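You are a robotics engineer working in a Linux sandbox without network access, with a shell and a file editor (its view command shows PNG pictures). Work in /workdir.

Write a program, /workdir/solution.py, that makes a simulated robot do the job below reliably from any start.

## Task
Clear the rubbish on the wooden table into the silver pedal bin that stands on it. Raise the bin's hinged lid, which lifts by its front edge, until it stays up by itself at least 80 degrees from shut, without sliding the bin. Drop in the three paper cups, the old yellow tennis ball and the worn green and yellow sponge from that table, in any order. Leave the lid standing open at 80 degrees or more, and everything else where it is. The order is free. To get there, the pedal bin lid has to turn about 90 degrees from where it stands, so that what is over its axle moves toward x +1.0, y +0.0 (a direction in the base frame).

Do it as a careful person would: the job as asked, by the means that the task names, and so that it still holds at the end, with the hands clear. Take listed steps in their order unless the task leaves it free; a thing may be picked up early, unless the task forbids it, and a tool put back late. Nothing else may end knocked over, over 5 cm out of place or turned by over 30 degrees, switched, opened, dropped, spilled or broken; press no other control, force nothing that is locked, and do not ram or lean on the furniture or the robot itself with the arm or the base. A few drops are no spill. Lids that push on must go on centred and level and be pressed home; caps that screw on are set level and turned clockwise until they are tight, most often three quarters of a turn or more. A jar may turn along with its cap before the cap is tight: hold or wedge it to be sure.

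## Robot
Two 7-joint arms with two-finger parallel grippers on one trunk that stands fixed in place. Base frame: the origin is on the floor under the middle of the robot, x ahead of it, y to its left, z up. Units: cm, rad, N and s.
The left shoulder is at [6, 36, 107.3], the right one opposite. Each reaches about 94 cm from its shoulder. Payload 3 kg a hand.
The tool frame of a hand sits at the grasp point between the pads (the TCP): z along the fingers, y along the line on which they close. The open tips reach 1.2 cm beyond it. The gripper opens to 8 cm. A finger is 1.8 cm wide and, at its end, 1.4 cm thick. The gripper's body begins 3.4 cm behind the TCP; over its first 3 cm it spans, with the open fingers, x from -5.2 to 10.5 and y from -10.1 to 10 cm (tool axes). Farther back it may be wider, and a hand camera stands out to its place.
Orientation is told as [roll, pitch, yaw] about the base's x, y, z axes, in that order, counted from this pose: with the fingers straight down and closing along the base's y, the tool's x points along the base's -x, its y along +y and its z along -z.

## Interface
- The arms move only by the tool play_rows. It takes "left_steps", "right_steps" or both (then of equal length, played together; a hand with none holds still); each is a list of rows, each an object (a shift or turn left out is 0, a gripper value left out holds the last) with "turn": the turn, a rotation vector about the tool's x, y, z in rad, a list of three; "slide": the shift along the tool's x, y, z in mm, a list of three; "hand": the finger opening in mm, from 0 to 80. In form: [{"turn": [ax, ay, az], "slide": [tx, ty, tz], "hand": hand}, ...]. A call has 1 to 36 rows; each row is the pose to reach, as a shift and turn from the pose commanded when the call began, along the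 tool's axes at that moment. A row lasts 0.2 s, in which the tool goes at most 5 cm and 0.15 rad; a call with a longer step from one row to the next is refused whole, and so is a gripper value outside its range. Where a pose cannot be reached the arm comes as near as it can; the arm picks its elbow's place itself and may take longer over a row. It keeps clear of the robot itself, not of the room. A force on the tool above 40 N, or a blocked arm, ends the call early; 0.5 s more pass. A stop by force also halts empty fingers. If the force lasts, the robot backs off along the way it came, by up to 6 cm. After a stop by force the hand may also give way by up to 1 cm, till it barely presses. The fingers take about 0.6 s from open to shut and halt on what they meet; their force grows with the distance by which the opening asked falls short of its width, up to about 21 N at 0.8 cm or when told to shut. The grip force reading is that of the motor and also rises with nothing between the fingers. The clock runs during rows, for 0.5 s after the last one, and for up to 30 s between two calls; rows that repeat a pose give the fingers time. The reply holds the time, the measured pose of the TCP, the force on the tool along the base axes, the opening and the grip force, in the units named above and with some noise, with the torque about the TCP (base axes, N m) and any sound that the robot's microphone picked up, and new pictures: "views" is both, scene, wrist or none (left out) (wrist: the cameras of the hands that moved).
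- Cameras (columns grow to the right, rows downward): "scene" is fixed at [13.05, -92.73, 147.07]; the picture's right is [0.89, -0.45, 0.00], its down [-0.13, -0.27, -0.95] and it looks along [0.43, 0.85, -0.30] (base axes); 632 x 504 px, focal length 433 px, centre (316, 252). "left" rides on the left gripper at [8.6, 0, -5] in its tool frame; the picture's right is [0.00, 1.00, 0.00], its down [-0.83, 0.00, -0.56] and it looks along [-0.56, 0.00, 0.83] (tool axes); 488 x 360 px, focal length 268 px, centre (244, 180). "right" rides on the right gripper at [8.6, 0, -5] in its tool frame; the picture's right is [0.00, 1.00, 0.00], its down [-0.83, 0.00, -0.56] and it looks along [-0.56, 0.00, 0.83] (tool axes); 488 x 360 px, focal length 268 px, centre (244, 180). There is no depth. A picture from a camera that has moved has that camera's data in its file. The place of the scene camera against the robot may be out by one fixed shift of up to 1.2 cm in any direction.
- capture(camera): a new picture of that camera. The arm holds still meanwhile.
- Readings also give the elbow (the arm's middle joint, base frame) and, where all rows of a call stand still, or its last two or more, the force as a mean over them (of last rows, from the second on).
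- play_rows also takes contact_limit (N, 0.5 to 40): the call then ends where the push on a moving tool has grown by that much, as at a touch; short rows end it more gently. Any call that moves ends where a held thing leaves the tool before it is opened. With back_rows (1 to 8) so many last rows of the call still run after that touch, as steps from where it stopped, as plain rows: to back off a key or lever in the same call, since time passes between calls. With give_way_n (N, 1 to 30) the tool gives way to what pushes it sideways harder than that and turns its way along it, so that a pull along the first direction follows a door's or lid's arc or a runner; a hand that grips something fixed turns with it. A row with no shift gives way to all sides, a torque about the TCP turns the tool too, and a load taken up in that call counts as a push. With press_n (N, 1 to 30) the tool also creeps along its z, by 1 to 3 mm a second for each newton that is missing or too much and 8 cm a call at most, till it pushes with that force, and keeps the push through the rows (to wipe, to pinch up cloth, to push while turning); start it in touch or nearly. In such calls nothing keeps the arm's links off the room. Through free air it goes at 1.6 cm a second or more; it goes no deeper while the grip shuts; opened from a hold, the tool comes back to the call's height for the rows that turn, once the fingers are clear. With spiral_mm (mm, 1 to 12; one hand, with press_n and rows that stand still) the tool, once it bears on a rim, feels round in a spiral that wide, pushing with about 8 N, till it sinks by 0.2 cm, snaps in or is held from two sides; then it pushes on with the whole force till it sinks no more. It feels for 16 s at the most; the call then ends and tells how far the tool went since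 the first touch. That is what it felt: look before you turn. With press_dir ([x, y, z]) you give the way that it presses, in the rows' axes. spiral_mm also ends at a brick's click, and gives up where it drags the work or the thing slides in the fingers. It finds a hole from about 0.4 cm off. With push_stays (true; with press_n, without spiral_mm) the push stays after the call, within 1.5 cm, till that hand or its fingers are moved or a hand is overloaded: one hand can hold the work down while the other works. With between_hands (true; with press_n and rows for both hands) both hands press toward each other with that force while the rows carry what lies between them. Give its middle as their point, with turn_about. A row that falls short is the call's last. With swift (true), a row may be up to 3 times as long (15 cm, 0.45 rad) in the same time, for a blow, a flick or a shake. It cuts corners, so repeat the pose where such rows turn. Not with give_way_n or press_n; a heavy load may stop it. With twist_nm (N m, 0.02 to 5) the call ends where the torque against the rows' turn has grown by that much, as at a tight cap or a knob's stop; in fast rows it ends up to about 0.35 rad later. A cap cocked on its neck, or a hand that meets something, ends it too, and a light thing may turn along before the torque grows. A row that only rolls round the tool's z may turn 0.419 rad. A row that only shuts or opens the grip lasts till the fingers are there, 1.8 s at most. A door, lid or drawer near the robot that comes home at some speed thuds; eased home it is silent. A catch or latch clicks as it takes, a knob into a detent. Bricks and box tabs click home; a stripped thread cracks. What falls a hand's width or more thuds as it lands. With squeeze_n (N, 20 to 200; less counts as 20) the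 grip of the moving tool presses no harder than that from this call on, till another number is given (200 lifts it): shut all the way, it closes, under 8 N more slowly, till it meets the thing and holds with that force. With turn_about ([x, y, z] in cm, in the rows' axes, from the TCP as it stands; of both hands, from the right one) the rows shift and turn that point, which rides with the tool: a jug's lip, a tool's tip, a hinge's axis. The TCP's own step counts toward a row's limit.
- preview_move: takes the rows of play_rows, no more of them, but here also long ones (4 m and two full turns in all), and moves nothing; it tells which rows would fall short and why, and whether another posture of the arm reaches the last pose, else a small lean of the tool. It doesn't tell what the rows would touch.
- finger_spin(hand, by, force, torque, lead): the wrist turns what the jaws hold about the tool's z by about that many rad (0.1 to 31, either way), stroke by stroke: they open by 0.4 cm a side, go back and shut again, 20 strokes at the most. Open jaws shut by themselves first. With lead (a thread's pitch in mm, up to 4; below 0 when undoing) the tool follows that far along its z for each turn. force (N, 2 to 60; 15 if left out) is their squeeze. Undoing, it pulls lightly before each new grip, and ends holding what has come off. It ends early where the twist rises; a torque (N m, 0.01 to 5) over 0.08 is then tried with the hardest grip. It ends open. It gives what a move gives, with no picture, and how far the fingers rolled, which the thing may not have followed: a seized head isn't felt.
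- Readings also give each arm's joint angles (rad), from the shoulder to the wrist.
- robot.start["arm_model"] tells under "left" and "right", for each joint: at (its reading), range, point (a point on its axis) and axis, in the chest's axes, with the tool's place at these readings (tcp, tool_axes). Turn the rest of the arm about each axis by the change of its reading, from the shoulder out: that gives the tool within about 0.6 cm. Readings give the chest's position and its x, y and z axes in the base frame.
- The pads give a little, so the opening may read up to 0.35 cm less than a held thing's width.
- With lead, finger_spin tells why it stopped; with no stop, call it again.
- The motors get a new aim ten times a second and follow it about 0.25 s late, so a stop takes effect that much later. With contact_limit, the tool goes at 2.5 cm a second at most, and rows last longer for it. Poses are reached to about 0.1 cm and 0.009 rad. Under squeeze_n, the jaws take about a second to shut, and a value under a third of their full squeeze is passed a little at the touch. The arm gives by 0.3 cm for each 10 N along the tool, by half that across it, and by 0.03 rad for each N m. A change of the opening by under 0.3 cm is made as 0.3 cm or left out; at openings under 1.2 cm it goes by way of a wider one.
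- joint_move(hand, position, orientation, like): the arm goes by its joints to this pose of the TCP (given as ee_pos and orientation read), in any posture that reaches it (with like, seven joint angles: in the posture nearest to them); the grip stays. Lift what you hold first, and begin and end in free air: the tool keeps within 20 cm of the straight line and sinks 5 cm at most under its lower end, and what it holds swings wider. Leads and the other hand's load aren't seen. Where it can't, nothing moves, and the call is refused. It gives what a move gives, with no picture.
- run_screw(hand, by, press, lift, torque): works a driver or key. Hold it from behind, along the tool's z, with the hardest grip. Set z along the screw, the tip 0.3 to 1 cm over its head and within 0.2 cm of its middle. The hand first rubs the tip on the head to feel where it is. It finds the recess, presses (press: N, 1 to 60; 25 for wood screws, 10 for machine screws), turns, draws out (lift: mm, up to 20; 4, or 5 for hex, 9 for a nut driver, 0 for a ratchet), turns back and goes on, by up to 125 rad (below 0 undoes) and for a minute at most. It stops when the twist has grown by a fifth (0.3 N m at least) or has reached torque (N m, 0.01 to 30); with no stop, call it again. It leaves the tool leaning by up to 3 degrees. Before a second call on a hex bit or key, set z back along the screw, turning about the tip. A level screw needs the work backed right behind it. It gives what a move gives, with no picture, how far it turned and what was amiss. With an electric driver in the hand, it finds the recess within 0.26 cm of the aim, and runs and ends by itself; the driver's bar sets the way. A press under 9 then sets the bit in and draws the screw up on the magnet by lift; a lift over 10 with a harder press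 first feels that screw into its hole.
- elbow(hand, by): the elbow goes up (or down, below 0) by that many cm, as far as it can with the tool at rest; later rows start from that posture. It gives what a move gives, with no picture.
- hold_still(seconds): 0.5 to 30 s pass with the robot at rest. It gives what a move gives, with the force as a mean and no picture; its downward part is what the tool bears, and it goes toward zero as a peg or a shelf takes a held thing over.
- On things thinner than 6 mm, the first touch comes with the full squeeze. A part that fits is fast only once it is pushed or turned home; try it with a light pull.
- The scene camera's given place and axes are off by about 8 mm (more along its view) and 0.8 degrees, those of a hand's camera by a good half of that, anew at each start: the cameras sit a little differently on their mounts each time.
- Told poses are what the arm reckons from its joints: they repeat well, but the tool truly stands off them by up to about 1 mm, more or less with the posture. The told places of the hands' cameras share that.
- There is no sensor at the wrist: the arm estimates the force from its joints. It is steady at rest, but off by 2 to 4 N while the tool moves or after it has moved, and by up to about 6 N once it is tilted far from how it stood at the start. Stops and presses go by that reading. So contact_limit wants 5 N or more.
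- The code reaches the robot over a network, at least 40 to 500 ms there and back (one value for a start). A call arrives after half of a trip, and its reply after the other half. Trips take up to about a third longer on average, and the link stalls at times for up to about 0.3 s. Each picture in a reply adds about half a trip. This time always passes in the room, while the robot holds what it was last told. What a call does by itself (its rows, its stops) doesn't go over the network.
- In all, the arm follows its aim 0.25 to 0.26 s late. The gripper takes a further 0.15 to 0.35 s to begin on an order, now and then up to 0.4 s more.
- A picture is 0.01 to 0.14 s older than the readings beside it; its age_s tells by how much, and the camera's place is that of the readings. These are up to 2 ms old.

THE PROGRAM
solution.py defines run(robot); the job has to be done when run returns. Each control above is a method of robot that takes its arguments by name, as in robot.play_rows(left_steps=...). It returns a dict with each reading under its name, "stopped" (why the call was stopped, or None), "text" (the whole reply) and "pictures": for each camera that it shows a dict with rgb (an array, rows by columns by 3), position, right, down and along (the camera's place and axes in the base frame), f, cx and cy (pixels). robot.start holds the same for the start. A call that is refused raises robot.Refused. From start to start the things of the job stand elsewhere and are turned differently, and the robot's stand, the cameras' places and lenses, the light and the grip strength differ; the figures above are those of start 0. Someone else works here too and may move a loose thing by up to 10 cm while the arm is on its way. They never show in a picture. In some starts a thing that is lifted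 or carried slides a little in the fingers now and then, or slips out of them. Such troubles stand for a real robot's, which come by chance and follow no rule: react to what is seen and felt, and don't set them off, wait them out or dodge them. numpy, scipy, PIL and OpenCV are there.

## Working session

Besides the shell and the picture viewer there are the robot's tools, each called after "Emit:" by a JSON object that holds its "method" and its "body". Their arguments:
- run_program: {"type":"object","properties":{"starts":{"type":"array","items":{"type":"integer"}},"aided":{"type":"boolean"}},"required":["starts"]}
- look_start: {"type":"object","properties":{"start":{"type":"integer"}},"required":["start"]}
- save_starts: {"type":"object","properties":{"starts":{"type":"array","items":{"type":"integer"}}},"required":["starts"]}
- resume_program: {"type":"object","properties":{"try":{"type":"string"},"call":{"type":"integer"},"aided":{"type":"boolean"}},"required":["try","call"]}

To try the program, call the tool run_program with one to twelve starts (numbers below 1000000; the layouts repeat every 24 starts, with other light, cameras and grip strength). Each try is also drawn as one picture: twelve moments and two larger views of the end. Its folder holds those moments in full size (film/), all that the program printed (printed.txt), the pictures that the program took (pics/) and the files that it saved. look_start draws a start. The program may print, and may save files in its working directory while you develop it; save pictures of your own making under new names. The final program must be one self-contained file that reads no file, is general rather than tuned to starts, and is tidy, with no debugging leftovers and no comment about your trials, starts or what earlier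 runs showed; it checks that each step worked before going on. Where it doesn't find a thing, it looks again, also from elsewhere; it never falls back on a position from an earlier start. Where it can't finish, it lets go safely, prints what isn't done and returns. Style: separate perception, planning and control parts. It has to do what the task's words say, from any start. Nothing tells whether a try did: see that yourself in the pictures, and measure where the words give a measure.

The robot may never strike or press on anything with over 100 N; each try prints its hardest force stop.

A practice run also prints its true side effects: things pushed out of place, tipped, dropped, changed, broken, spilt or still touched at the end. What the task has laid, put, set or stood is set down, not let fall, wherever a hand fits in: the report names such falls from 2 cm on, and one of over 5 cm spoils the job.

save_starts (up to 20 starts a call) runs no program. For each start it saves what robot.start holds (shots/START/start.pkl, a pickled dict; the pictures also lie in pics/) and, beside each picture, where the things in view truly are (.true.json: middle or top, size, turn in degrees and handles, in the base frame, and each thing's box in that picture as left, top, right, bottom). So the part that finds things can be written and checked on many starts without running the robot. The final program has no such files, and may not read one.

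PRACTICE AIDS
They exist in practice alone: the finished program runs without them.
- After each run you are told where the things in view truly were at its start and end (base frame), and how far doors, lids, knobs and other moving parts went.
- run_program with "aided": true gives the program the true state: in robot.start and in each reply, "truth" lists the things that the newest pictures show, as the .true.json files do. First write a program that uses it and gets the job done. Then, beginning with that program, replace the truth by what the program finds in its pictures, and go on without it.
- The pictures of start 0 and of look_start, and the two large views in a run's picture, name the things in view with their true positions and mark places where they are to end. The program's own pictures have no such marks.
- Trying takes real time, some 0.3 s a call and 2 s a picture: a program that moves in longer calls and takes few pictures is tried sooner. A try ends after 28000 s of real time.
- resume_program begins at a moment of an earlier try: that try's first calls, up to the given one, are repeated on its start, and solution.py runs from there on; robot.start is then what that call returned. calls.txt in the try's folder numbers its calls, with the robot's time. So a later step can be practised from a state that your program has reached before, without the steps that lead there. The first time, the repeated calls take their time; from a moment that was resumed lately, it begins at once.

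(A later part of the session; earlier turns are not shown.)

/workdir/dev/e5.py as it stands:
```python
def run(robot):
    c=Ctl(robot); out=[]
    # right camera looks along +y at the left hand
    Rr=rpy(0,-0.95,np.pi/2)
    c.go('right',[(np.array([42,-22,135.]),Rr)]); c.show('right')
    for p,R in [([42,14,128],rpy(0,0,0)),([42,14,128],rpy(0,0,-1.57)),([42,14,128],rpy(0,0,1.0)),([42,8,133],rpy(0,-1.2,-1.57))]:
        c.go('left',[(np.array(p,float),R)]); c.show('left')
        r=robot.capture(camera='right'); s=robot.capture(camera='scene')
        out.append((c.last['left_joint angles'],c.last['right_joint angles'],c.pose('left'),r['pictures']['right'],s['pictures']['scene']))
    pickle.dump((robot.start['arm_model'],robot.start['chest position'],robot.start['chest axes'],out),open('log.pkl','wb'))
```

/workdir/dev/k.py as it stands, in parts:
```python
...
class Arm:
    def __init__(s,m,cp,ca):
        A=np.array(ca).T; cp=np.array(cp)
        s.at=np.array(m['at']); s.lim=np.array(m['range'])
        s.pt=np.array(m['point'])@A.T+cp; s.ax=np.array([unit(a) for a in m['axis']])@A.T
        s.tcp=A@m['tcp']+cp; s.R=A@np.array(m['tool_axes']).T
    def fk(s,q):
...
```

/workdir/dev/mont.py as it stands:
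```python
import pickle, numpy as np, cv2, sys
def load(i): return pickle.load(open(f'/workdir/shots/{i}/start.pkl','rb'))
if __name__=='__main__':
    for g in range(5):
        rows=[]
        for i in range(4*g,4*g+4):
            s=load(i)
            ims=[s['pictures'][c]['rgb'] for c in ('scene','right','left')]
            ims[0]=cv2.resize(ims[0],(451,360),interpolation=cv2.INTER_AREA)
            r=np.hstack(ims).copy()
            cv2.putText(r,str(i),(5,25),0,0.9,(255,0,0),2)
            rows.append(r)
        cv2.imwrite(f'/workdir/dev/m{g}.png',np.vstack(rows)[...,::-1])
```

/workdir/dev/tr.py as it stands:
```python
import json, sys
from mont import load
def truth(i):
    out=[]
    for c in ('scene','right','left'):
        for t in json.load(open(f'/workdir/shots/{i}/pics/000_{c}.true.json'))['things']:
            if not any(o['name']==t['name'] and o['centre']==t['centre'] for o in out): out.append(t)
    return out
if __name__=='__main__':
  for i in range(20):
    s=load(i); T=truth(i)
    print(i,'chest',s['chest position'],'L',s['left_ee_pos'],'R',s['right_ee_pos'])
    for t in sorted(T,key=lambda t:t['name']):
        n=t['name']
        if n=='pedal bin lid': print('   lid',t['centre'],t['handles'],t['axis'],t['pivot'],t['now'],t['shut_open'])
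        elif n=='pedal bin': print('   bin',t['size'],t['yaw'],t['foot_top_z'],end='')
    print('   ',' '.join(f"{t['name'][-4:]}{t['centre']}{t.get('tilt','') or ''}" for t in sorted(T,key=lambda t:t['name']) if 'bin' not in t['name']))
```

View /workdir/dev/s.png

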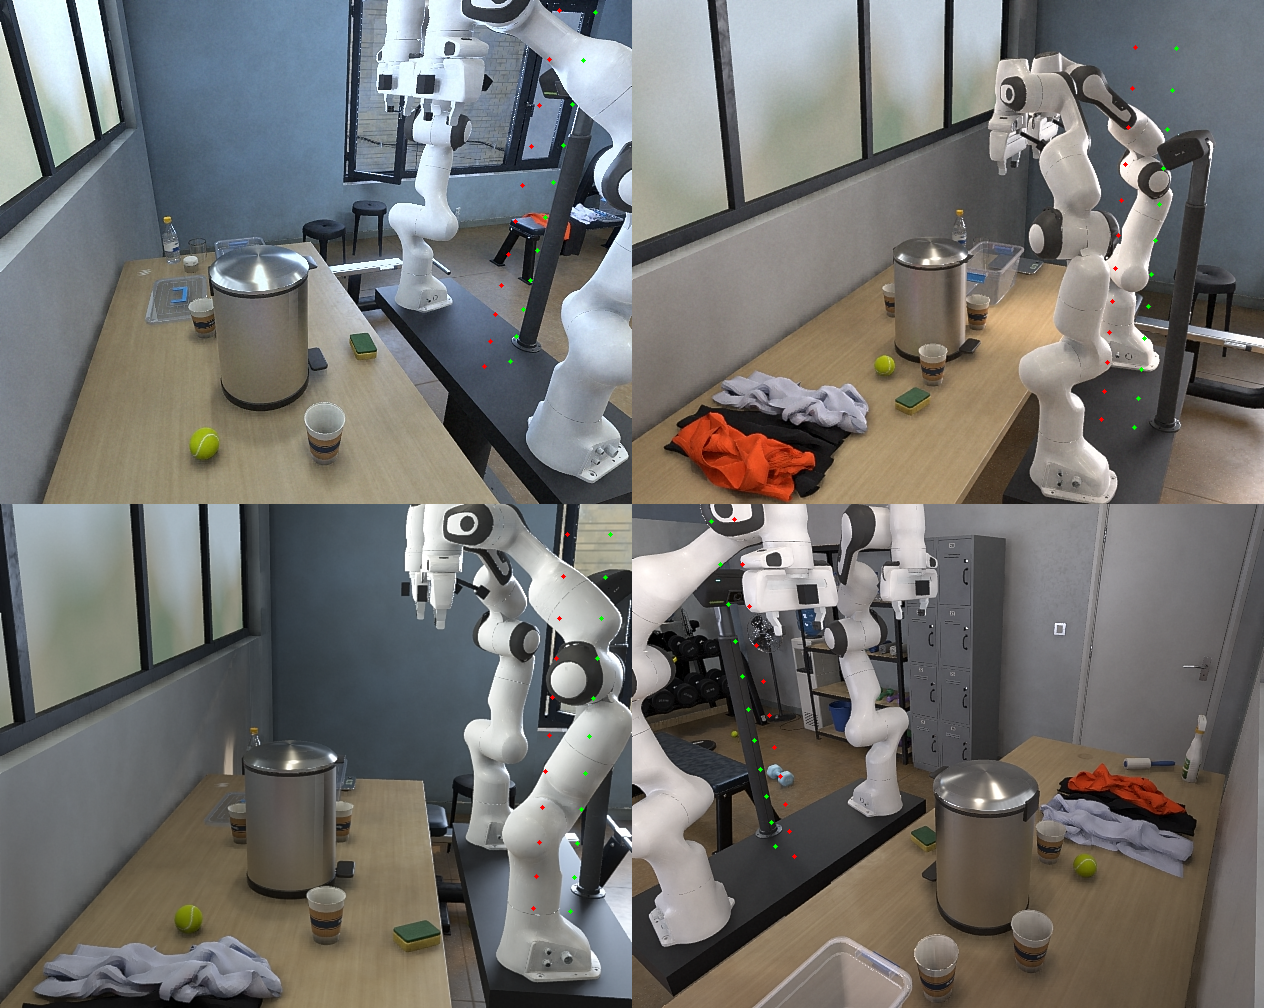

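```bash
cd /workdir/dev; cat > p0_head.py <<'E'
"""Raise the pedal bin's lid and drop the rubbish from the table into the bin.

The program has four parts: perception (pictures to poses), planning (poses to collision-free
tool paths), control (paths to calls of the robot) and the job that ties them together.
Lengths are in cm, angles in rad and places in the base frame unless a name says otherwise.
"""
from dataclasses import dataclass, replace
from itertools import product

import cv2
import numpy as np
from scipy import ndimage, optimize
from scipy.spatial.transform import Rotation

# ======================================================================================
# The things of the job, and geometry shared by all parts
# ======================================================================================

RUBBISH = {"cup": 3, "ball": 1, "sponge": 1}
HANDS = ("left", "right")
SIDE = {"left": 1.0, "right": -1.0}

TABLE_Z = 76.0
BIN_RADIUS, BIN_HEIGHT = 12.5, 34.5
RIM_Z = TABLE_Z + BIN_HEIGHT
HINGE_BACK, HINGE_Z = 12.5, RIM_Z + 0.4
TAB_REACH, TAB_WIDTH = 27.6, 7.0            # from the hinge to the tab's front edge; across it
CUP_HEIGHT, CUP_MOUTH, CUP_FOOT = 11.2, 4.45, 3.0
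BALL_RADIUS = 3.3
SPONGE_HALF = np.array([4.7, 3.15, 1.6])

LID_AIM, LID_ENOUGH = np.radians(89), np.radians(83)

UP = np.array([0.0, 0.0, 1.0])
FINGERS_DOWN = np.diag([-1.0, 1.0, -1.0])


def unit(v):
    return v / np.linalg.norm(v, axis=-1, keepdims=True)


def level(azimuth):
    """The level unit vector at that azimuth."""
    return np.stack([np.cos(azimuth), np.sin(azimuth), np.zeros_like(azimuth)], axis=-1)


def azimuth_of(v):
    return np.arctan2(v[..., 1], v[..., 0])


def turn(vector):
    """The matrices of rotation vectors, of any leading shape."""
    vector = np.array(vector, float)
    return Rotation.from_rotvec(vector.reshape(-1, 3)).as_matrix().reshape(*vector.shape, 3)


def turn_between(a, b):
    """The rotation vectors, in a's own axes, that take the frames a to the frames b."""
    change = np.swapaxes(a, -1, -2) @ b
    return Rotation.from_matrix(change.reshape(-1, 3, 3)).as_rotvec().reshape(change.shape[:-1])


def frame(z, y):
    """The frame, axes as columns, with that z axis and its y axis as near to y as can be."""
    z = unit(np.asarray(z, float))
    x = unit(np.cross(y, z))
    return np.stack([x, np.cross(z, x), z], axis=-1)


def pointing(azimuth, pitch, roll=0.0):
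    """Tool axes: the fingers lean by pitch from straight down toward azimuth, then roll."""
    return turn(azimuth * UP) @ turn([0, -pitch, 0]) @ FINGERS_DOWN @ turn(roll * UP)


@dataclass
class Pose:
    """A place and a frame; both may have leading axes that run over many poses."""
    place: np.ndarray
    axes: np.ndarray

    def __getitem__(self, index):
        return Pose(self.place[index], self.axes[index])

    def shifted(self, by):
        return Pose(self.place + by, self.axes)

    def backed(self, distance):
        return self.shifted(-distance * self.axes[..., 2])

    def to_base(self, points):
        return self.place[..., None, :] + np.asarray(points) @ np.swapaxes(self.axes, -1, -2)

    def to_own(self, points):
        return (points - self.place) @ self.axes

    def toward(self, other, share):
        return Pose(self.place + share * (other.place - self.place),
                    self.axes @ turn(share * turn_between(self.axes, other.axes)))

    @staticmethod
    def stack(poses):
        return Pose(np.array([p.place for p in poses]), np.array([p.axes for p in poses]))


@dataclass
class Thing:
    """A piece of rubbish. A cup's z axis runs from foot to mouth, a sponge's x along its length."""
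    kind: str
    pose: Pose
    score: float = 1.0


@dataclass
class Bin:
    """The bin: the middle of its foot, the azimuth from its tab to its hinge, the lid's angle."""
    foot: np.ndarray
    heading: float
    lid_angle: float = 0.0

    @property
    def pose(self):
        return Pose(self.foot, turn(self.heading * UP))

    def lid(self, angle=None):
        """The lid's frame, at the hinge: the tab lies along -x and the dome is on the +z side."""
        angle = self.lid_angle if angle is None else angle
        hinge = self.pose.to_base([[HINGE_BACK, 0, HINGE_Z - TABLE_Z]])[0]
        return Pose(hinge, self.pose.axes @ turn([0, angle, 0]))


E
cat > p2_plan.py <<'E'
# ======================================================================================
# Planning
# ======================================================================================

TIP_CORNER = np.array([-0.9, 0.0, 1.2])     # of the shut fingers, on the side away from the camera
LOOK_BACK = 13.0                            # how far before a grasp the hand stops to look
CARRY_Z = RIM_Z + 14.0
MIN_GAP = 0.5

# The hand and the last link as balls in the tool's axes: x, y, z, radius.
HAND_BALLS = np.array(
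    [[0, y, -5.9, 2.6] for y in np.linspace(-7.7, 7.7, 7)]
    + [[0, y, -4.9, 1.5] for y in (-8.9, 8.9)]
    + [[0, y, -8.6, 3.3] for y in np.linspace(-7.2, 7.2, 5)]
    + [[0, y, -12.5, 2.8] for y in (-6.5, 6.5)]
    + [[-3.0, 0, -6.8, 3.0], [5.5, 0, -7.8, 1.4], [9.2, 0, -6.0, 2.3]]
    + [[0, 0, z, 5.0] for z in (-13.0, -18.0, -24.0)])


def finger_balls(opening):
    return np.array([[0, side * (opening / 2 + out), z, radius] for side in (-1, 1)
                     for out, z, radius in ((0.7, 0.3, 1.0), (1.4, -2.0, 1.3))])


def load_balls(thing, tool):
    """The thing as balls in the axes of a tool that holds it."""
    balls = {"cup": [[0, 0, -3.0, 4.0], [0, 0, 0, 4.0], [0, 0, 3.0, 5.2]],
             "ball": [[0, 0, 0, BALL_RADIUS]],
             "sponge": [[-2.2, 0, 0, 4.2], [2.2, 0, 0, 4.2]]}[thing.kind]
    balls = np.array(balls, float)
    centres = (thing.pose.to_base(balls[:, :3]) - tool.place[..., None, :]) @ tool.axes
    return np.concatenate([centres, np.broadcast_to(balls[:, 3:], (*centres.shape[:-1], 1))], -1)


def outside_by(*excess):
    """The signed distance from a solid, given how far a point exceeds each of its extents."""
    excess = np.array(excess)
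    return np.sqrt((np.maximum(excess, 0) ** 2).sum(0)) + np.minimum(excess.max(0), 0)


def distance_to_thing(thing, points):
    x, y, z = np.moveaxis(thing.pose.to_own(points), -1, 0)
    if thing.kind == "ball":
        return np.sqrt(x * x + y * y + z * z) - BALL_RADIUS
    if thing.kind == "sponge":
        return outside_by(*(np.abs(v) - half for v, half in zip((x, y, z), SPONGE_HALF)))
    return outside_by(np.hypot(x, y) - cup_radius(z), np.abs(z) - CUP_HEIGHT / 2)


def cup_radius(z):
    return np.interp(z, [-CUP_HEIGHT / 2, CUP_HEIGHT / 2], [CUP_FOOT, CUP_MOUTH])


def distance_to_bin(bin_, points):
    x, y, z = np.moveaxis(bin_.pose.to_own(points), -1, 0)
    wall = outside_by(np.abs(np.hypot(x, y) - BIN_RADIUS + 0.6) - 0.6, z - BIN_HEIGHT)
    pedal = outside_by(np.abs(x + BIN_RADIUS + 2.5) - 3.0, np.abs(y) - 4.5, z - 5.0)
    return np.minimum(wall, pedal)


def distance_to_lid(lid, points):
    x, y, z = np.moveaxis(lid.to_own(points), -1, 0)
    dome = outside_by(np.hypot(x + HINGE_BACK, y) - BIN_RADIUS, np.abs(z - 1.3) - 1.9)
    tab = outside_by(np.abs(x + TAB_REACH - 2) - 2, np.abs(y) - TAB_WIDTH / 2, np.abs(z) - 0.5)
    return np.minimum(dome, tab)


class Arm:
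    """The kinematics of one arm, for many postures at once."""

    def __init__(self, hand, start):
        model, chest = start["arm_model"][hand], np.array(start["chest axes"])
        self.hand = hand
        self.zero = np.array(model["at"])
        self.low, self.high = np.array(model["range"]).T
        self.points = start["chest position"] + np.array(model["point"]) @ chest
        self.joint_axes = unit(np.array(model["axis"]) @ chest)
        self.tool = Pose(start["chest position"] + np.array(model["tcp"]) @ chest,
                         (np.array(model["tool_axes"]) @ chest).T)
        self.shoulder = self.points[0]

    def forward(self, q):
        """The tool's pose, and a point and the direction of each joint's axis."""
        axes, shift = np.eye(3), np.zeros((*q.shape[:-1], 3))
        points, directions = [], []
        for i, (point, axis) in enumerate(zip(self.points, self.joint_axes)):
            points.append(axes @ point + shift)
            axes = axes @ turn((q[..., i, None] - self.zero[i]) * axis)
            directions.append(axes @ axis)
            shift = points[-1] - axes @ point
        tool = Pose(axes @ self.tool.place + shift, axes @ self.tool.axes)
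        return tool, np.stack(points, -2), np.stack(directions, -2)

    def step(self, q, aim, rounds=2):
        """Postures at the aim by the least joint motion from q, which is how the robot moves."""
        for _ in range(rounds):
            tool, points, directions = self.forward(q)
            swing = np.cross(directions, tool.place[..., None, :] - points) / 100
            jacobian = np.concatenate([swing, directions], -1)
            error = np.concatenate([(aim.place - tool.place)[..., None] / 100,
                                    tool.axes @ turn_between(tool.axes, aim.axes)[..., None]], -2)
            gram = np.swapaxes(jacobian, -1, -2) @ jacobian + 1e-5 * np.eye(6)
            q = q + np.clip((jacobian @ np.linalg.solve(gram, error))[..., 0], -0.6, 0.6)
        return q

    def follow(self, q, stations, steps):
        """The postures along straight legs through the stations; time is the second last axis."""
        here, track = self.forward(q)[0], []
        for station, count in zip(stations, steps):
            for share in np.arange(1, count + 1) / count:
                q = self.step(q, here.toward(station, share))
                track.append(q)
            here = station
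        return np.stack(track, -2)

    def strain(self, track):
        """How near each track comes to a joint stop, a singularity or a full fold: 1 is too near."""
        stops = np.minimum(track - self.low, self.high - track).min(-1)
        elbow = track[..., 3]
        jump = np.abs(np.diff(track, axis=-2)).max((-1, -2))
        worst = np.maximum.reduce([(0.5 - stops) / 0.42, (1.2 - elbow) / 0.45, (elbow - 2.5) / 0.35])
        return np.maximum(np.maximum(worst.max(-1), (jump - 0.3) / 0.4), 0)

    def link_balls(self, q):
        """The tool's pose, and the centres and radii of balls round the links before the hand."""
        tool, points, directions = self.forward(q)
        shoulder, upper, elbow, wrist = (points[..., i, :] for i in (0, 2, 3, 4))
        forearm = directions[..., 4, :] * np.sign(
            np.sum(directions[..., 4, :] * (wrist - elbow), -1, keepdims=True))
        elbow_axis, wrist_axis = directions[..., 3, :], directions[..., 5, :]
        balls = [((shoulder + upper) / 2, 6.5), (upper, 6.5),
                 (elbow - 4 * elbow_axis, 6.8), (elbow + 4 * elbow_axis, 6.8)]
        balls += [(wrist - back * forearm + aside * wrist_axis, radius) for back, aside, radius in
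                  ((31, 0, 6.3), (24, 0, 6), (17, 5, 5), (9, 8, 4.5), (0, 7.5, 5.8), (0, 1, 5.8))]
        return tool, np.stack([b[0] for b in balls], -2), np.array([b[1] for b in balls])

    def balls(self, q):
        """Centres and radii for the whole arm but its fingers."""
        tool, centres, radii = self.link_balls(q)
        return (np.concatenate([centres, tool.to_base(HAND_BALLS[:, :3])], -2),
                np.concatenate([radii, HAND_BALLS[:, 3]]))

    def ready_pose(self):
        """Where the hand waits, out of the other's way, with its half of the table in view."""
        return Pose(self.shoulder + [33, SIDE[self.hand] * 6, 27], pointing(0.0, -0.12))

    def ready_postures(self):
        """The postures at the ready pose with the elbow upright, swung in and swung out."""
        seeds = np.array([[0.1 + swing, -0.5, -swing, 1.8, -swing / 2, 1.9, 0.0]
                          for swing in (0.0, 0.5, -0.5, -1.0)])
        return self.step(seeds, self.ready_pose(), rounds=15)


@dataclass
class Scene:
    """All that one arm has to keep clear of."""
    bin: Bin
    things: list
    clutter: object
    other_arm: tuple

    def gap(self, centres, radii):
        """The least gap of each set of balls to the table, the bin's body and the rubbish."""
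        distance = np.minimum(centres[..., 2] - TABLE_Z + 1.5, distance_to_bin(self.bin, centres))
        for thing in self.things:
            distance = np.minimum(distance, distance_to_thing(thing, centres))
        return (distance - radii).min(-1)

    def gap_with_lid(self, centres, radii):
        lid = (distance_to_lid(self.bin.lid(), centres) - radii).min(-1)
        return np.minimum(self.gap(centres, radii), lid)

    def clutter_gap(self, centres, radii):
        return (self.clutter.distance(centres) - radii).min(-1)

    def robot_gap(self, arm, centres, radii):
        """The least gap to the other arm, the camera post and this arm's own foot."""
        x, y, z = np.moveaxis(centres, -1, 0)
        post = outside_by(np.hypot(x + 14, y) - 9, z - 150) - radii
        foot = outside_by(np.hypot(x - arm.shoulder[0], y - arm.shoulder[1]) - 11,
                          z - arm.shoulder[2] - 8) - radii
        other_foot = outside_by(np.hypot(x - arm.shoulder[0], y + arm.shoulder[1]) - 11,
                                z - arm.shoulder[2] - 8) - radii
        gap = np.minimum(np.minimum(post, other_foot).min(-1), foot[..., 6:].min(-1))
        for centre, radius in zip(*self.other_arm):
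            if radius > 3.2:
                apart = np.linalg.norm(centres - centre, axis=-1) - radii - radius
                gap = np.minimum(gap, apart.min(-1) - 3)
        return gap


def gap_cost(gap, wanted=4.0):
    """Nothing for a wide gap, more and more for a narrow one, infinite for too narrow a one."""
    return np.where(gap < MIN_GAP, np.inf, 4 * np.maximum(1 - gap / wanted, 0) ** 2)


def clutter_cost(gap):
    """The clutter map overstates what stands about, so entering it is dear but not ruled out."""
    return 0.8 * np.maximum(2.5 - gap, 0) + 2.0 * np.maximum(-gap, 0)


def track_cost(arm, track, scene, extra_balls):
    """The cost of each track; extra_balls are fingers or a load, in the tool's axes."""
    centres, radii = arm.balls(track)
    strain = arm.strain(track)
    cost = (np.where(strain > 1, np.inf, 2 * strain ** 2)
            + gap_cost(scene.gap_with_lid(centres, radii).min(-1))
            + gap_cost(scene.robot_gap(arm, centres, radii).min(-1))
            + clutter_cost(scene.clutter_gap(centres, radii).min(-1))
            + 0.1 * np.abs(np.diff(track, axis=-2)).sum(-2).max(-1))
    if extra_balls is not None:
        tool = arm.forward(track)[0]
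        centres = tool.to_base(extra_balls[..., None, :, :3])
        cost += gap_cost(scene.gap_with_lid(centres, extra_balls[..., None, :, 3]).min(-1), 1.5)
    return cost


@dataclass
class Route:
    """Tool poses to pass in straight legs, from a posture of one arm."""
    hand: str
    posture: np.ndarray
    stations: list
    cost: float
    end_posture: np.ndarray
    opening: float = 0.0


def lid_stations(bin_, azimuths, pitches):
    """Poses of the shut fingertips: over, before and under the tab, along its arc, then away."""
    def under_tab(angle, below):
        share = angle / LID_AIM
        axes = pointing(*(first + share * (last - first) for first, last in (azimuths, pitches)))
        below += abs(axes[:, 2] @ bin_.pose.axes[:, 1]) * share
        corner = bin_.lid(angle).to_base([[1.8 - TAB_REACH, 0, -below]])[0]
        return Pose(corner - axes @ TIP_CORNER, axes)

    hook = under_tab(0.0, 2.5)
    before = hook.shifted(-5 * level(bin_.heading))
    arc = [under_tab(angle, 0.2) for angle in np.linspace(0, LID_AIM, 16)]
    return [before.shifted(12 * UP), before, hook, *arc, arc[-1].backed(14)]


def plan_lid(arm, scene):
    """The best way for this arm to raise the lid, or None."""
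    bin_ = scene.bin
    outward = azimuth_of(bin_.lid().place - arm.shoulder) - bin_.heading
    styles = list(product(np.radians([-20, -10, 0, 10, 20]), [0, 0.5 * outward, outward],
                          np.radians([50, 58, 66]), np.radians([65, 80, 95]), arm.ready_postures()))
    routes = [lid_stations(bin_, bin_.heading + np.array(s[:2]), s[2:4]) for s in styles]
    stations = [Pose.stack(poses) for poses in zip(*routes)]
    postures = np.array([s[4] for s in styles])
    track = arm.follow(postures, stations, [8, 3, 1] + [1] * 16 + [3])
    centres, radii = arm.balls(track)
    strain = arm.strain(track)
    cost = (np.where(strain > 1, np.inf, 2 * strain ** 2)
            + gap_cost(scene.gap(centres, radii).min(-1))
            + gap_cost(scene.robot_gap(arm, centres, radii).min(-1))
            + [4 * s[0] ** 2 + s[1] ** 2 + 4 * (s[2] - 1.05) ** 2 + (s[3] - 1.4) ** 2 for s in styles])
    best = np.argmin(cost)
    if np.isinf(cost[best]):
        return None
    return Route(arm.hand, postures[best], routes[best], cost[best], track[best, -1])


def grasps_for(thing):
    """Tool poses that can hold the thing, the opening to come with, and a cost for each."""
    centre, own = thing.pose.place, thing.pose.axes
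    poses, costs = [], []

    def add(point, depth, closing, pitches, leans):
        for flip, pitch, lean in product((1, -1), np.radians(pitches), np.radians(leans)):
            axes = frame(-UP, flip * closing) @ turn([flip * lean, 0, 0]) @ turn([0, pitch, 0])
            poses.append(Pose(point + depth * axes[:, 2], axes))
            costs.append(1.5 * pitch ** 2 + 8 * (lean - np.radians(leans[0])) ** 2)

    opening = 8.0
    if thing.kind == "ball":
        for azimuth in np.radians(np.arange(0, 180, 15)):
            add(centre, -0.35, level(azimuth), range(-50, 51, 10), (0, -10, 10, -20, 20))
    elif thing.kind == "sponge":
        across = own[:, 1] if abs(own[2, 1]) < 0.7 else own[:, 2]
        for along in (0, -1.5, 1.5):
            add(centre + along * own[:, 0] + 0.3 * UP, 0, across, range(-50, 51, 10), (0, -7, 7))
    elif own[2, 2] > 0.7:
        opening = 4.5
        for azimuth in np.radians(np.arange(0, 360, 15)):
            rim = centre + (CUP_MOUTH - 0.2) * level(azimuth) + CUP_HEIGHT / 2 * UP
            add(rim, 1.4, level(azimuth), range(-40, 41, 10), (-5, -15, 5))
    else:
        add(centre - 2.0 * own[:, 2], -0.4, np.cross(UP, own[:, 2]), range(-50, 51, 10), (0, -8, 8))
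    return Pose.stack(poses), opening, np.array(costs)


def staging_pose(arm, bin_, grasp):
    """High over a grasp, within easy reach and to the side of the bin."""
    flat = np.array([1.0, 1.0, 0.0])
    out = (grasp.place - arm.shoulder) * flat
    place = arm.shoulder * flat + unit(out) * np.clip(np.linalg.norm(out, axis=-1, keepdims=True), 36, 58)
    aside = (place - bin_.foot) * flat
    place = bin_.foot * flat + unit(aside) * np.maximum(np.linalg.norm(aside, axis=-1, keepdims=True), 27)
    return Pose(place + CARRY_Z * UP, grasp.axes)


def pick_stations(arm, bin_, grasp):
    """Staging pose, looking pose, grasp, lifted a little, staging pose."""
    staging = staging_pose(arm, bin_, grasp)
    return [staging, grasp.backed(LOOK_BACK), grasp, grasp.shifted(13 * UP), staging]


def grasp_cost(scene, thing, grasps, opening):
    """What the hand alone risks on the last stretch to each grasp."""
    fingers = finger_balls(opening)
    gap, finger_gap, clutter_gap = np.inf, np.inf, np.inf
    for pose in (grasps, grasps.backed(3), grasps.backed(7)):
        hand, tips = pose.to_base(HAND_BALLS[:, :3]), pose.to_base(fingers[:, :3])
        gap = np.minimum(gap, scene.gap_with_lid(hand, HAND_BALLS[:, 3]))
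        finger_gap = np.minimum(finger_gap, scene.gap(tips, fingers[:, 3]))
        clutter_gap = np.minimum(clutter_gap, scene.clutter_gap(hand, HAND_BALLS[:, 3]))
    own_gap = (distance_to_thing(thing, grasps.to_base(HAND_BALLS[:, :3])) - HAND_BALLS[:, 3]).min(-1)
    tips_z = grasps.to_base(fingers[:, :3])[..., 2] - fingers[:, 3]
    sound = (own_gap > 0.2) & (tips_z.min(-1) > TABLE_Z + 0.4)
    return (np.where(sound, 0, np.inf) + gap_cost(gap) + gap_cost(finger_gap, 2.0)
            + clutter_cost(clutter_gap))


def plan_picks(arm, scene, thing, tries=100):
    """Routes on which this arm picks the thing up, the best first. The scene lacks that thing."""
    grasps, opening, style = grasps_for(thing)
    hand_cost = style + grasp_cost(scene, thing, grasps, opening)
    wrist = grasps.backed(20.7).place - arm.shoulder
    stretch = np.hypot(np.hypot(wrist[:, 0], wrist[:, 1]) - 8.8, wrist[:, 2])
    rank = (hand_cost + np.maximum(stretch - 67, 0) + np.maximum(28 - stretch, 0)
            + 0.3 * np.linalg.norm(turn_between(arm.ready_pose().axes, grasps.axes), axis=-1))
    chosen = [i for i in np.argsort(rank)[:tries] if rank[i] < np.inf and stretch[i] < 76]
    if not chosen:
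        return []
    ready = arm.ready_postures()
    index, postures = np.repeat(chosen, len(ready)), np.tile(ready, (len(chosen), 1))
    stations = pick_stations(arm, scene.bin, grasps[index])
    track = arm.follow(postures, stations, [8, 7, 2, 2, 7])
    cost = hand_cost[index] + track_cost(arm, track, scene, None)
    tools = arm.forward(track[:, 18:])[0]
    load = load_balls(thing, grasps[index])[:, None]
    gap = replace(scene, things=[]).gap_with_lid(tools.to_base(load[..., :3]), load[..., 3])
    cost += np.where(gap.min(-1) < -1, np.inf, 0)
    return [Route(arm.hand, postures[i], [s[i] for s in stations], cost[i], track[i, -1], opening)
            for i in np.argsort(cost)[:5] if cost[i] < np.inf]


def plan_drop(arm, scene, posture, load):
    """The best route from this posture to let the load go low over the bin's mouth, or None."""
    foot = scene.bin.foot
    outward = azimuth_of(foot - arm.shoulder)
    axes = np.array([pointing(outward + swing, pitch, roll) for swing, pitch, roll in product(
        (-0.5, 0.0, 0.5), np.radians([5, 20, 32, 44]), np.radians(np.arange(0, 360, 30)))])
    middle = (load[0, :3] + load[-1, :3]) / 2
    mouth = foot - 1.5 * level(scene.bin.heading) + BIN_HEIGHT * UP
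    release = Pose(mouth - axes @ middle, axes)
    hand = release.to_base(HAND_BALLS[:, :3])
    rise = np.maximum(RIM_Z + 3.0 - (hand[..., 2] - HAND_BALLS[:, 3]).min(-1), -3.0)
    release = release.shifted(rise[:, None] * UP)
    lowest = (release.to_base(load[:, :3])[..., 2] - load[:, 3]).min(-1)
    over = release.shifted(np.maximum(RIM_Z + 4.5 - lowest, 2.0)[:, None] * UP)
    start = arm.forward(posture)[0]
    outside = Pose(over.place - 9 * level(outward), over.axes)
    stations = [outside, over, release]
    track = arm.follow(np.tile(posture, (len(axes), 1)), stations, [8, 2, 2])
    cost = (track_cost(arm, track, scene, load) + 0.1 * rise
            + 0.6 * np.linalg.norm(turn_between(start.axes, axes), axis=-1)
            + 3 * (1 + axes[:, 2, 2]))
    best = np.argmin(cost)
    if np.isinf(cost[best]):
        return None
    return Route(arm.hand, posture, [s[best] for s in stations], cost[best], track[best, -1])


def plan_disposal(arm, scene, thing):
    """The best pick route for the thing that can be followed by a drop, or None."""
    for route in plan_picks(arm, scene, thing):
        drop = plan_drop(arm, scene, route.end_posture, load_balls(thing, route.stations[2]))
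        if drop:
            return replace(route, cost=route.cost + drop.cost)
    return None


E
cat > tp.py <<'E'
import sys,time
exec(open('p0_head.py').read()); exec(open('p2_plan.py').read())
from tr import truth, load
class TrueClutter:
    def __init__(s,foot): s.f=foot
    def distance(s,P):
        x,y,z=np.moveaxis(P-s.f,-1,0)
        return np.minimum.reduce([outside_by(abs(x+1)-11,abs(y+55)-17,z-16),outside_by(abs(x-12)-17,abs(y-62)-24,z-7),38-x])
def things_of(T):
    out=[]
    for t in T:
        n=t['name']
        if n=='paper cup':
            ax=np.eye(3)
            out.append(Thing('cup',Pose(np.array(t['centre']),ax)))
        elif n=='tennis ball': out.append(Thing('ball',Pose(np.array(t['centre']),np.eye(3))))
        elif n=='sponge':
            C=np.array(t['corners'])[:,:2]; e=[C[1]-C[0],C[2]-C[1]]; e=max(e,key=np.linalg.norm)
            out.append(Thing('sponge',Pose(np.array(t['centre']),turn(azimuth_of(e)*UP))))
    return out
def bin_of(T):
    b=[t for t in T if t['name']=='pedal bin'][0]
    return Bin(np.array([*b['centre'][:2],TABLE_Z]),0.0)
def describe(r):
    g=r.stations[2]; z=g.axes[:,2]
    return f"{r.hand[0]} c{r.cost:.1f} tilt{np.degrees(np.arccos(-z[2])):.0f} sw{r.posture[0]:.1f}"
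if __name__=='__main__':
  np.set_printoptions(precision=2,suppress=True,linewidth=170)
  for i in map(int,sys.argv[1:]):
    s=load(i); T=truth(i); things=things_of(T); b=bin_of(T)
    arms={h:Arm(h,s) for h in HANDS}
    if i==0: print(arms['left'].ready_postures(),arms['right'].ready_postures(),arms['left'].forward(arms['left'].ready_postures())[1][:,3])
    oth={h:arms[o].balls(arms[o].ready_postures()[0]) for h,o in (HANDS,HANDS[::-1])}
    t0=time.time()
    L=[plan_lid(arms[h],Scene(b,things,TrueClutter(b.foot),oth[h])) for h in HANDS]
    print(i,b.foot[:2],'lid',[r and round(r.cost,1) for r in L],'%.1fs'%(time.time()-t0))
    b.lid_angle=LID_AIM
    for t in sorted(things,key=lambda t:t.pose.place[0]):
        t0=time.time(); things=[x for x in things if x is not t]
        R=[plan_disposal(arms[h],Scene(b,things,TrueClutter(b.foot),oth[h]),t) for h in HANDS]
        print('    ',t.kind,t.pose.place[:2],[r and describe(r) for r in R],'%.1fs'%(time.time()-t0))
E
python3 tp.py 0 2 14 18 13 12
```

```text
[[ 0.03 -0.51 -0.13  1.84 -0.08  1.93 -0.1 ]
 [ 0.56 -0.6  -0.44  1.83 -0.24  1.97  0.12]
 [-0.49 -0.52  0.21  1.84  0.07  1.93 -0.3 ]
 [-0.87 -0.59  0.43  1.84  0.19  1.95 -0.46]] [[ 0.03 -0.51 -0.13  1.84 -0.08  1.93 -0.1 ]
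 [ 0.56 -0.6  -0.44  1.83 -0.24  1.97  0.12]
 [-0.49 -0.52  0.21  1.84  0.07  1.93 -0.3 ]
 [-0.87 -0.59  0.43  1.84  0.19  1.95 -0.46]] [[ -2.35  37.34 138.81]
 [ -1.88  45.12 137.62]
 [ -0.98  30.36 138.67]
 [  1.34  25.08 137.7 ]]
0 [ 75. -10.] lid [np.float64(2.7), np.float64(0.1)] 2.6s
     sponge [47.1 26.5] ['l c2.6 tilt0 sw0.0', 'r c0.8 tilt0 sw0.6'] 0.4s
     cup [60.1 23.6] ['l c1.3 tilt5 sw-0.9', 'r c0.9 tilt11 sw0.6'] 1.3s
     cup [ 65.1 -37.1] [None, 'r c0.5 tilt5 sw-0.9'] 0.9s
     ball [78.4 22.4] ['l c2.0 tilt10 sw0.6', 'r c6.2 tilt44 sw0.6'] 1.2s
     cup [ 79.7 -35.8] [None, 'r c0.6 tilt5 sw-0.5'] 0.7s
2 [ 60. -15.] lid [np.float64(0.4), np.float64(2.1)] 2.6s
     sponge [32.9 12.4] ['l c2.3 tilt30 sw0.6', 'r c0.6 tilt0 sw0.0'] 0.5s
     cup [49.3 12.9] ['l c0.9 tilt5 sw-0.5', 'r c0.1 tilt5 sw-0.5'] 1.3s
     cup [ 51. -34.] ['l c4.8 tilt30 sw0.0', 'r c0.3 tilt5 sw-0.5'] 1.3s
     ball [72.4  7.6] ['l c1.1 tilt0 sw0.0', 'r c1.2 tilt14 sw-0.5'] 1.3s
     cup [ 84.  -34.6] [None, 'r c1.4 tilt30 sw-0.9'] 0.7s
14 [ 65. -10.] lid [np.float64(0.1), np.float64(0.6)] 3.2s
     sponge [53.6 25.7] ['l c1.4 tilt0 sw-0.9', 'r c10.1 tilt0 sw0.6'] 0.4s
     cup [54.2 10.6] ['l c0.9 tilt5 sw-0.9', 'r c0.2 tilt5 sw-0.5'] 1.4s
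     cup [ 56.1 -31.8] ['l c3.1 tilt30 sw-0.5', 'r c0.3 tilt5 sw-0.9'] 1.4s
     ball [70.1 13.5] ['l c1.1 tilt0 sw0.0', 'r c2.2 tilt40 sw0.6'] 1.2s
     cup [ 88.9 -28. ] [None, 'r c1.8 tilt40 sw-0.9'] 0.7s
18 [60. 15.] lid [np.float64(2.1), np.float64(0.4)] 3.7s
     sponge [26.6 23.4] ['l c4.3 tilt40 sw-0.5', 'r c1.1 tilt0 sw0.0'] 0.9s
     cup [47.9 42. ] ['l c0.2 tilt11 sw-0.9', 'r c2.6 tilt40 sw0.6'] 1.9s
     cup [50.7 -9. ] ['l c0.4 tilt11 sw-0.5', 'r c0.8 tilt5 sw-0.5'] 1.9s
     cup [68.8 -7. ] ['l c3.3 tilt30 sw-0.5', 'r c0.7 tilt5 sw-0.5'] 1.4s
     ball [82.2 40.9] ['l c0.6 tilt10 sw-0.5', None] 0.7s
13 [75.  5.] lid [np.float64(0.1), np.float64(2.2)] 3.1s
     sponge [53.8 11.8] [None, None] 0.0s
     ball [61.4 41. ] ['l c1.2 tilt0 sw-0.9', 'r c6.7 tilt44 sw0.0'] 1.5s
     cup [ 61.5 -26.2] ['l c1.1 tilt21 sw0.0', 'r c0.8 tilt5 sw0.6'] 1.8s
     cup [ 76.  -21.3] [None, 'r c0.7 tilt5 sw0.0'] 1.4s
     cup [87.4 28.7] ['l c1.0 tilt21 sw0.0', None] 0.9s
12 [65.  0.] lid [np.float64(0.2), np.float64(0.2)] 3.7s
     sponge [28.4 34.1] [None, None] 0.5s
     cup [50.5 38.5] ['l c0.7 tilt5 sw-0.9', 'r c1.2 tilt30 sw0.0'] 1.4s
     cup [ 60.2 -24.1] ['l c1.7 tilt30 sw-0.9', 'r c0.5 tilt5 sw-0.9'] 1.5s
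     ball [68.6 20.1] ['l c0.9 tilt20 sw-0.5', 'r c7.9 tilt36 sw0.0'] 1.2s
     cup [ 72.4 -22.8] [None, 'r c0.1 tilt5 sw-0.5'] 1.2s
```

```bash
cd /workdir/dev; cat > p3_ctl.py <<'E'
# ======================================================================================
# Control
# ======================================================================================

ROW_TURN = 0.13
ROWS_PER_CALL = 36


class Hands:
    """Moves the arms and keeps the newest readings."""

    def __init__(self, robot):
        self.robot = robot
        self.reading = robot.start

    def pose(self, hand):
        angles = Rotation.from_euler("xyz", self.reading[hand + "_orientation"])
        return Pose(np.array(self.reading[hand + "_ee_pos"], float), angles.as_matrix() @ FINGERS_DOWN)

    def posture(self, hand):
        return np.array(self.reading[hand + "_joint angles"], float)

    def width(self, hand):
        return self.reading[hand + "_width"]

    def is_at(self, hand, pose):
        here = self.pose(hand)
        return (np.linalg.norm(here.place - pose.place) < 1.0
                and np.linalg.norm(turn_between(here.axes, pose.axes)) < 0.06)

    def play(self, hand, poses, opening=None, **options):
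        here = self.pose(hand)
        rows = [{"slide": (10 * here.to_own(pose.place)).tolist(),
                 "turn": turn_between(here.axes, pose.axes).tolist()} for pose in poses]
        if opening is not None:
            rows = [dict(row, hand=10 * opening) for row in rows]
        self.reading = self.robot.play_rows(**{hand + "_steps": rows}, **options)
        return not self.reading["stopped"]

    def move(self, hand, stations, pace=4.5, eased=True, **options):
        """Go through the stations in straight legs, at most pace cm a row. True on arrival."""
        poses, here = [], self.pose(hand)
        for station in stations:
            rows = max(np.linalg.norm(station.place - here.place) / pace,
                       np.linalg.norm(turn_between(here.axes, station.axes)) / ROW_TURN, 0.5)
            count = int(np.ceil(rows * (1.5 if eased else 1.0)))
            shares = np.arange(1, count + 1) / count
            poses += [here.toward(station, s * s * (3 - 2 * s) if eased else s) for s in shares]
            here = station
        for first in range(0, len(poses), ROWS_PER_CALL):
            part = poses[first:first + ROWS_PER_CALL]
            if not self.play(hand, part, **options) or not self.is_at(hand, part[-1]):
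                return False
        return True

    def grip(self, hand, opening):
        self.play(hand, [self.pose(hand)] * 2, opening)

    def take_posture(self, hand, pose, posture):
        """Go by the joints to that pose in that posture. True on arrival."""
        if self.is_at(hand, pose) and np.abs(self.posture(hand) - posture).max() < 0.08:
            return True
        angles = Rotation.from_matrix(pose.axes @ FINGERS_DOWN).as_euler("xyz")
        try:
            self.reading = self.robot.joint_move(hand=hand, position=pose.place.tolist(),
                                                 orientation=angles.tolist(), like=posture.tolist())
        except self.robot.Refused:
            return False
        return self.is_at(hand, pose)


E
cat > spy.py <<'E'
import pickle, os
class Spy:
    """dev wrapper: logs notes and keeps pictures with their tool poses"""
    def __init__(s,robot):
        s.r=robot; s.start=robot.start; s.Refused=robot.Refused; s.n=0; s.last=robot.start; s.log=[]; s.tag=''
        s.keep(robot.start)
    def keep(s,rep):
        for c,p in (rep.get('pictures') or {}).items():
            if c!='scene': s.log.append(dict(n=s.n,cam=c,pic=p,tag=s.tag,truth=rep.get('truth'),pos=s.last[c+'_ee_pos'],ori=s.last[c+'_orientation'],width=s.last[c+'_width']))
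    def __getattr__(s,name):
        def call(**kw):
            s.n+=1
            try: rep=getattr(s.r,name)(**kw)
            except s.Refused as e: print('   REFUSED',s.n,name,e); raise
            if 'time_s' in rep: s.last=rep
            notes=[l for l in rep['text'].split('\n') if l and not l.startswith(('left_','right_','chest','time_s','taken')) and 'joints allow' not in l and 'every row' not in l]
            if notes or rep['stopped']: print('   [%d %s t=%s]'%(s.n,name,s.last['time_s']),rep['stopped'],notes)
            s.keep(rep); return rep
        return call
    def save(s): pickle.dump(s.log,open('log.pkl','wb'))
E
cat > e6.py <<'E'
class TrueClutter:
    def __init__(s,foot): s.f=foot
    def distance(s,P):
        x,y,z=np.moveaxis(P-s.f,-1,0)
        return np.minimum.reduce([outside_by(abs(x+1)-11,abs(y+55)-17,z-16),outside_by(abs(x-12)-17,abs(y-62)-24,z-7),38-x])
def things_of(T):
    out=[]
    for t in T:
        n=t['name']
        if n=='paper cup':
            if t['tilt']>20: print('   tilted cup',t); continue
            out.append(Thing('cup',Pose(np.array(t['centre']),np.eye(3))))
        elif n=='tennis ball': out.append(Thing('ball',Pose(np.array(t['centre']),np.eye(3))))
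        elif n=='sponge':
            C=np.array(t['corners'])[:,:2]; e=[C[1]-C[0],C[2]-C[1]]; e=max(e,key=np.linalg.norm)
            out.append(Thing('sponge',Pose(np.array(t['centre']),turn(azimuth_of(e)*UP))))
    return out
def run(robot):
    robot=Spy(robot)
    try: job(robot)
    finally: robot.save()
def job(robot):
    np.set_printoptions(precision=1,suppress=True)
    H=Hands(robot); arms={h:Arm(h,robot.start) for h in HANDS}
    b=[t for t in robot.start['truth'] if t['name']=='pedal bin'][0]; b=Bin(np.array([*b['centre'][:2],TABLE_Z]),0.0)
    def home(h):
        H.move(h,[arms[h].ready_pose()],opening=8); return H.take_posture(h,arms[h].ready_pose(),arms[h].ready_postures()[0])
    def look(h,tag):
        robot.tag=tag; return things_of(robot.capture(camera=h)['truth'])
    def survey():
        out=[]
        for h in HANDS:
            for t in look(h,'survey'):
                if np.linalg.norm((t.pose.place-b.foot)[:2])>12 and not any(np.linalg.norm(t.pose.place-o.pose.place)<1 for o in out): out.append(t)
        return out
    def scene(h,things):
        o=HANDS[h=='left']; return Scene(b,things,TrueClutter(b.foot),arms[o].balls(H.posture(o)))
    for h in HANDS: home(h)
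    things=survey()
    r=min([r for r in (plan_lid(arms[h],scene(h,things)) for h in HANDS) if r],key=lambda r:r.cost); h=r.hand
    H.take_posture(h,arms[h].ready_pose(),r.posture)
    ok=[H.move(h,r.stations[:1],opening=0)]; look(h,'overtab'); ok+=[H.move(h,r.stations[1:2])]; look(h,'beforetab')
    ok+=[H.move(h,r.stations[2:3],contact_limit=8),H.move(h,r.stations[3:-1],pace=1.5,eased=False),H.move(h,r.stations[-1:])]
    print('lid',h,ok,'post err',np.abs(H.posture(h)-r.end_posture).max()); b.lid_angle=LID_AIM
    home(h)
    for h in HANDS:
        p=arms[h].ready_pose(); H.move(h,[Pose(p.place,pointing(azimuth_of(b.lid().place-p.place),0.45))]); look(h,'lidlook'); home(h)
    for attempt in range(9):
        things=survey(); best=None
        for t in sorted(things,key=lambda t:t.pose.place[0]):
            rest=[x for x in things if x is not t]
            R=[r for r in (plan_disposal(arms[h],scene(h,rest),t) for h in HANDS) if r]
            if R: best=min(R,key=lambda r:r.cost); break
        if not best: break
        r=best; h=r.hand; print(t.kind,t.pose.place,h,'cost %.1f'%r.cost,'t',H.reading['time_s'])
        def moved(tag):
            n=min([x for x in look(h,tag) if x.kind==t.kind],key=lambda x:np.linalg.norm(x.pose.place-t.pose.place),default=None)
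            d=n.pose.place-t.pose.place if n else np.ones(3)*99
            if np.linalg.norm(d)>0.4: print('   MOVED at',tag,d); return True
        H.take_posture(h,arms[h].ready_pose(),r.posture)
        H.move(h,r.stations[:1],opening=r.opening)
        if moved('staging'): home(h); continue
        H.move(h,r.stations[1:2])
        if moved('look'): H.move(h,r.stations[:1]); home(h); continue
        H.move(h,[r.stations[2].backed(6)])
        if moved('near'): H.move(h,r.stations[1::-1]); home(h); continue
        ok=H.move(h,r.stations[2:3],contact_limit=8)
        if moved('at'): H.move(h,r.stations[1::-1]); home(h); continue
        H.grip(h,0); w=[H.width(h)]; f=H.reading[h+'_finger_force']
        ok2=H.move(h,r.stations[3:4],pace=3); look(h,'lifted'); w.append(H.width(h))
        ok3=ok2 and H.move(h,r.stations[4:]); w.append(H.width(h)); err=np.abs(H.posture(h)-r.end_posture).max()
        print('   ',ok,ok2,ok3,w,f,'post err %.2f'%err)
        if not ok3:
            H.grip(h,8); H.move(h,r.stations[4:]); home(h); continue
        d=plan_drop(arms[h],scene(h,rest),H.posture(h),load_balls(t,r.stations[2]))
        ok4=H.move(h,d.stations[:2]); held=look(h,'over'); ok5=ok4 and H.move(h,d.stations[2:]); w=H.width(h)
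        print('    drop',ok4,ok5,w,d.stations[2].place-b.foot,[x.pose.place-b.foot for x in held if x.pose.place[2]>100],'post err %.2f'%np.abs(H.posture(h)-d.end_posture).max())
        H.grip(h,8); look(h,'released'); H.move(h,d.stations[1::-1]); home(h)
E
cat p0_head.py p2_plan.py p3_ctl.py spy.py e6.py > ../solution.py
```

```text
(no output)
```

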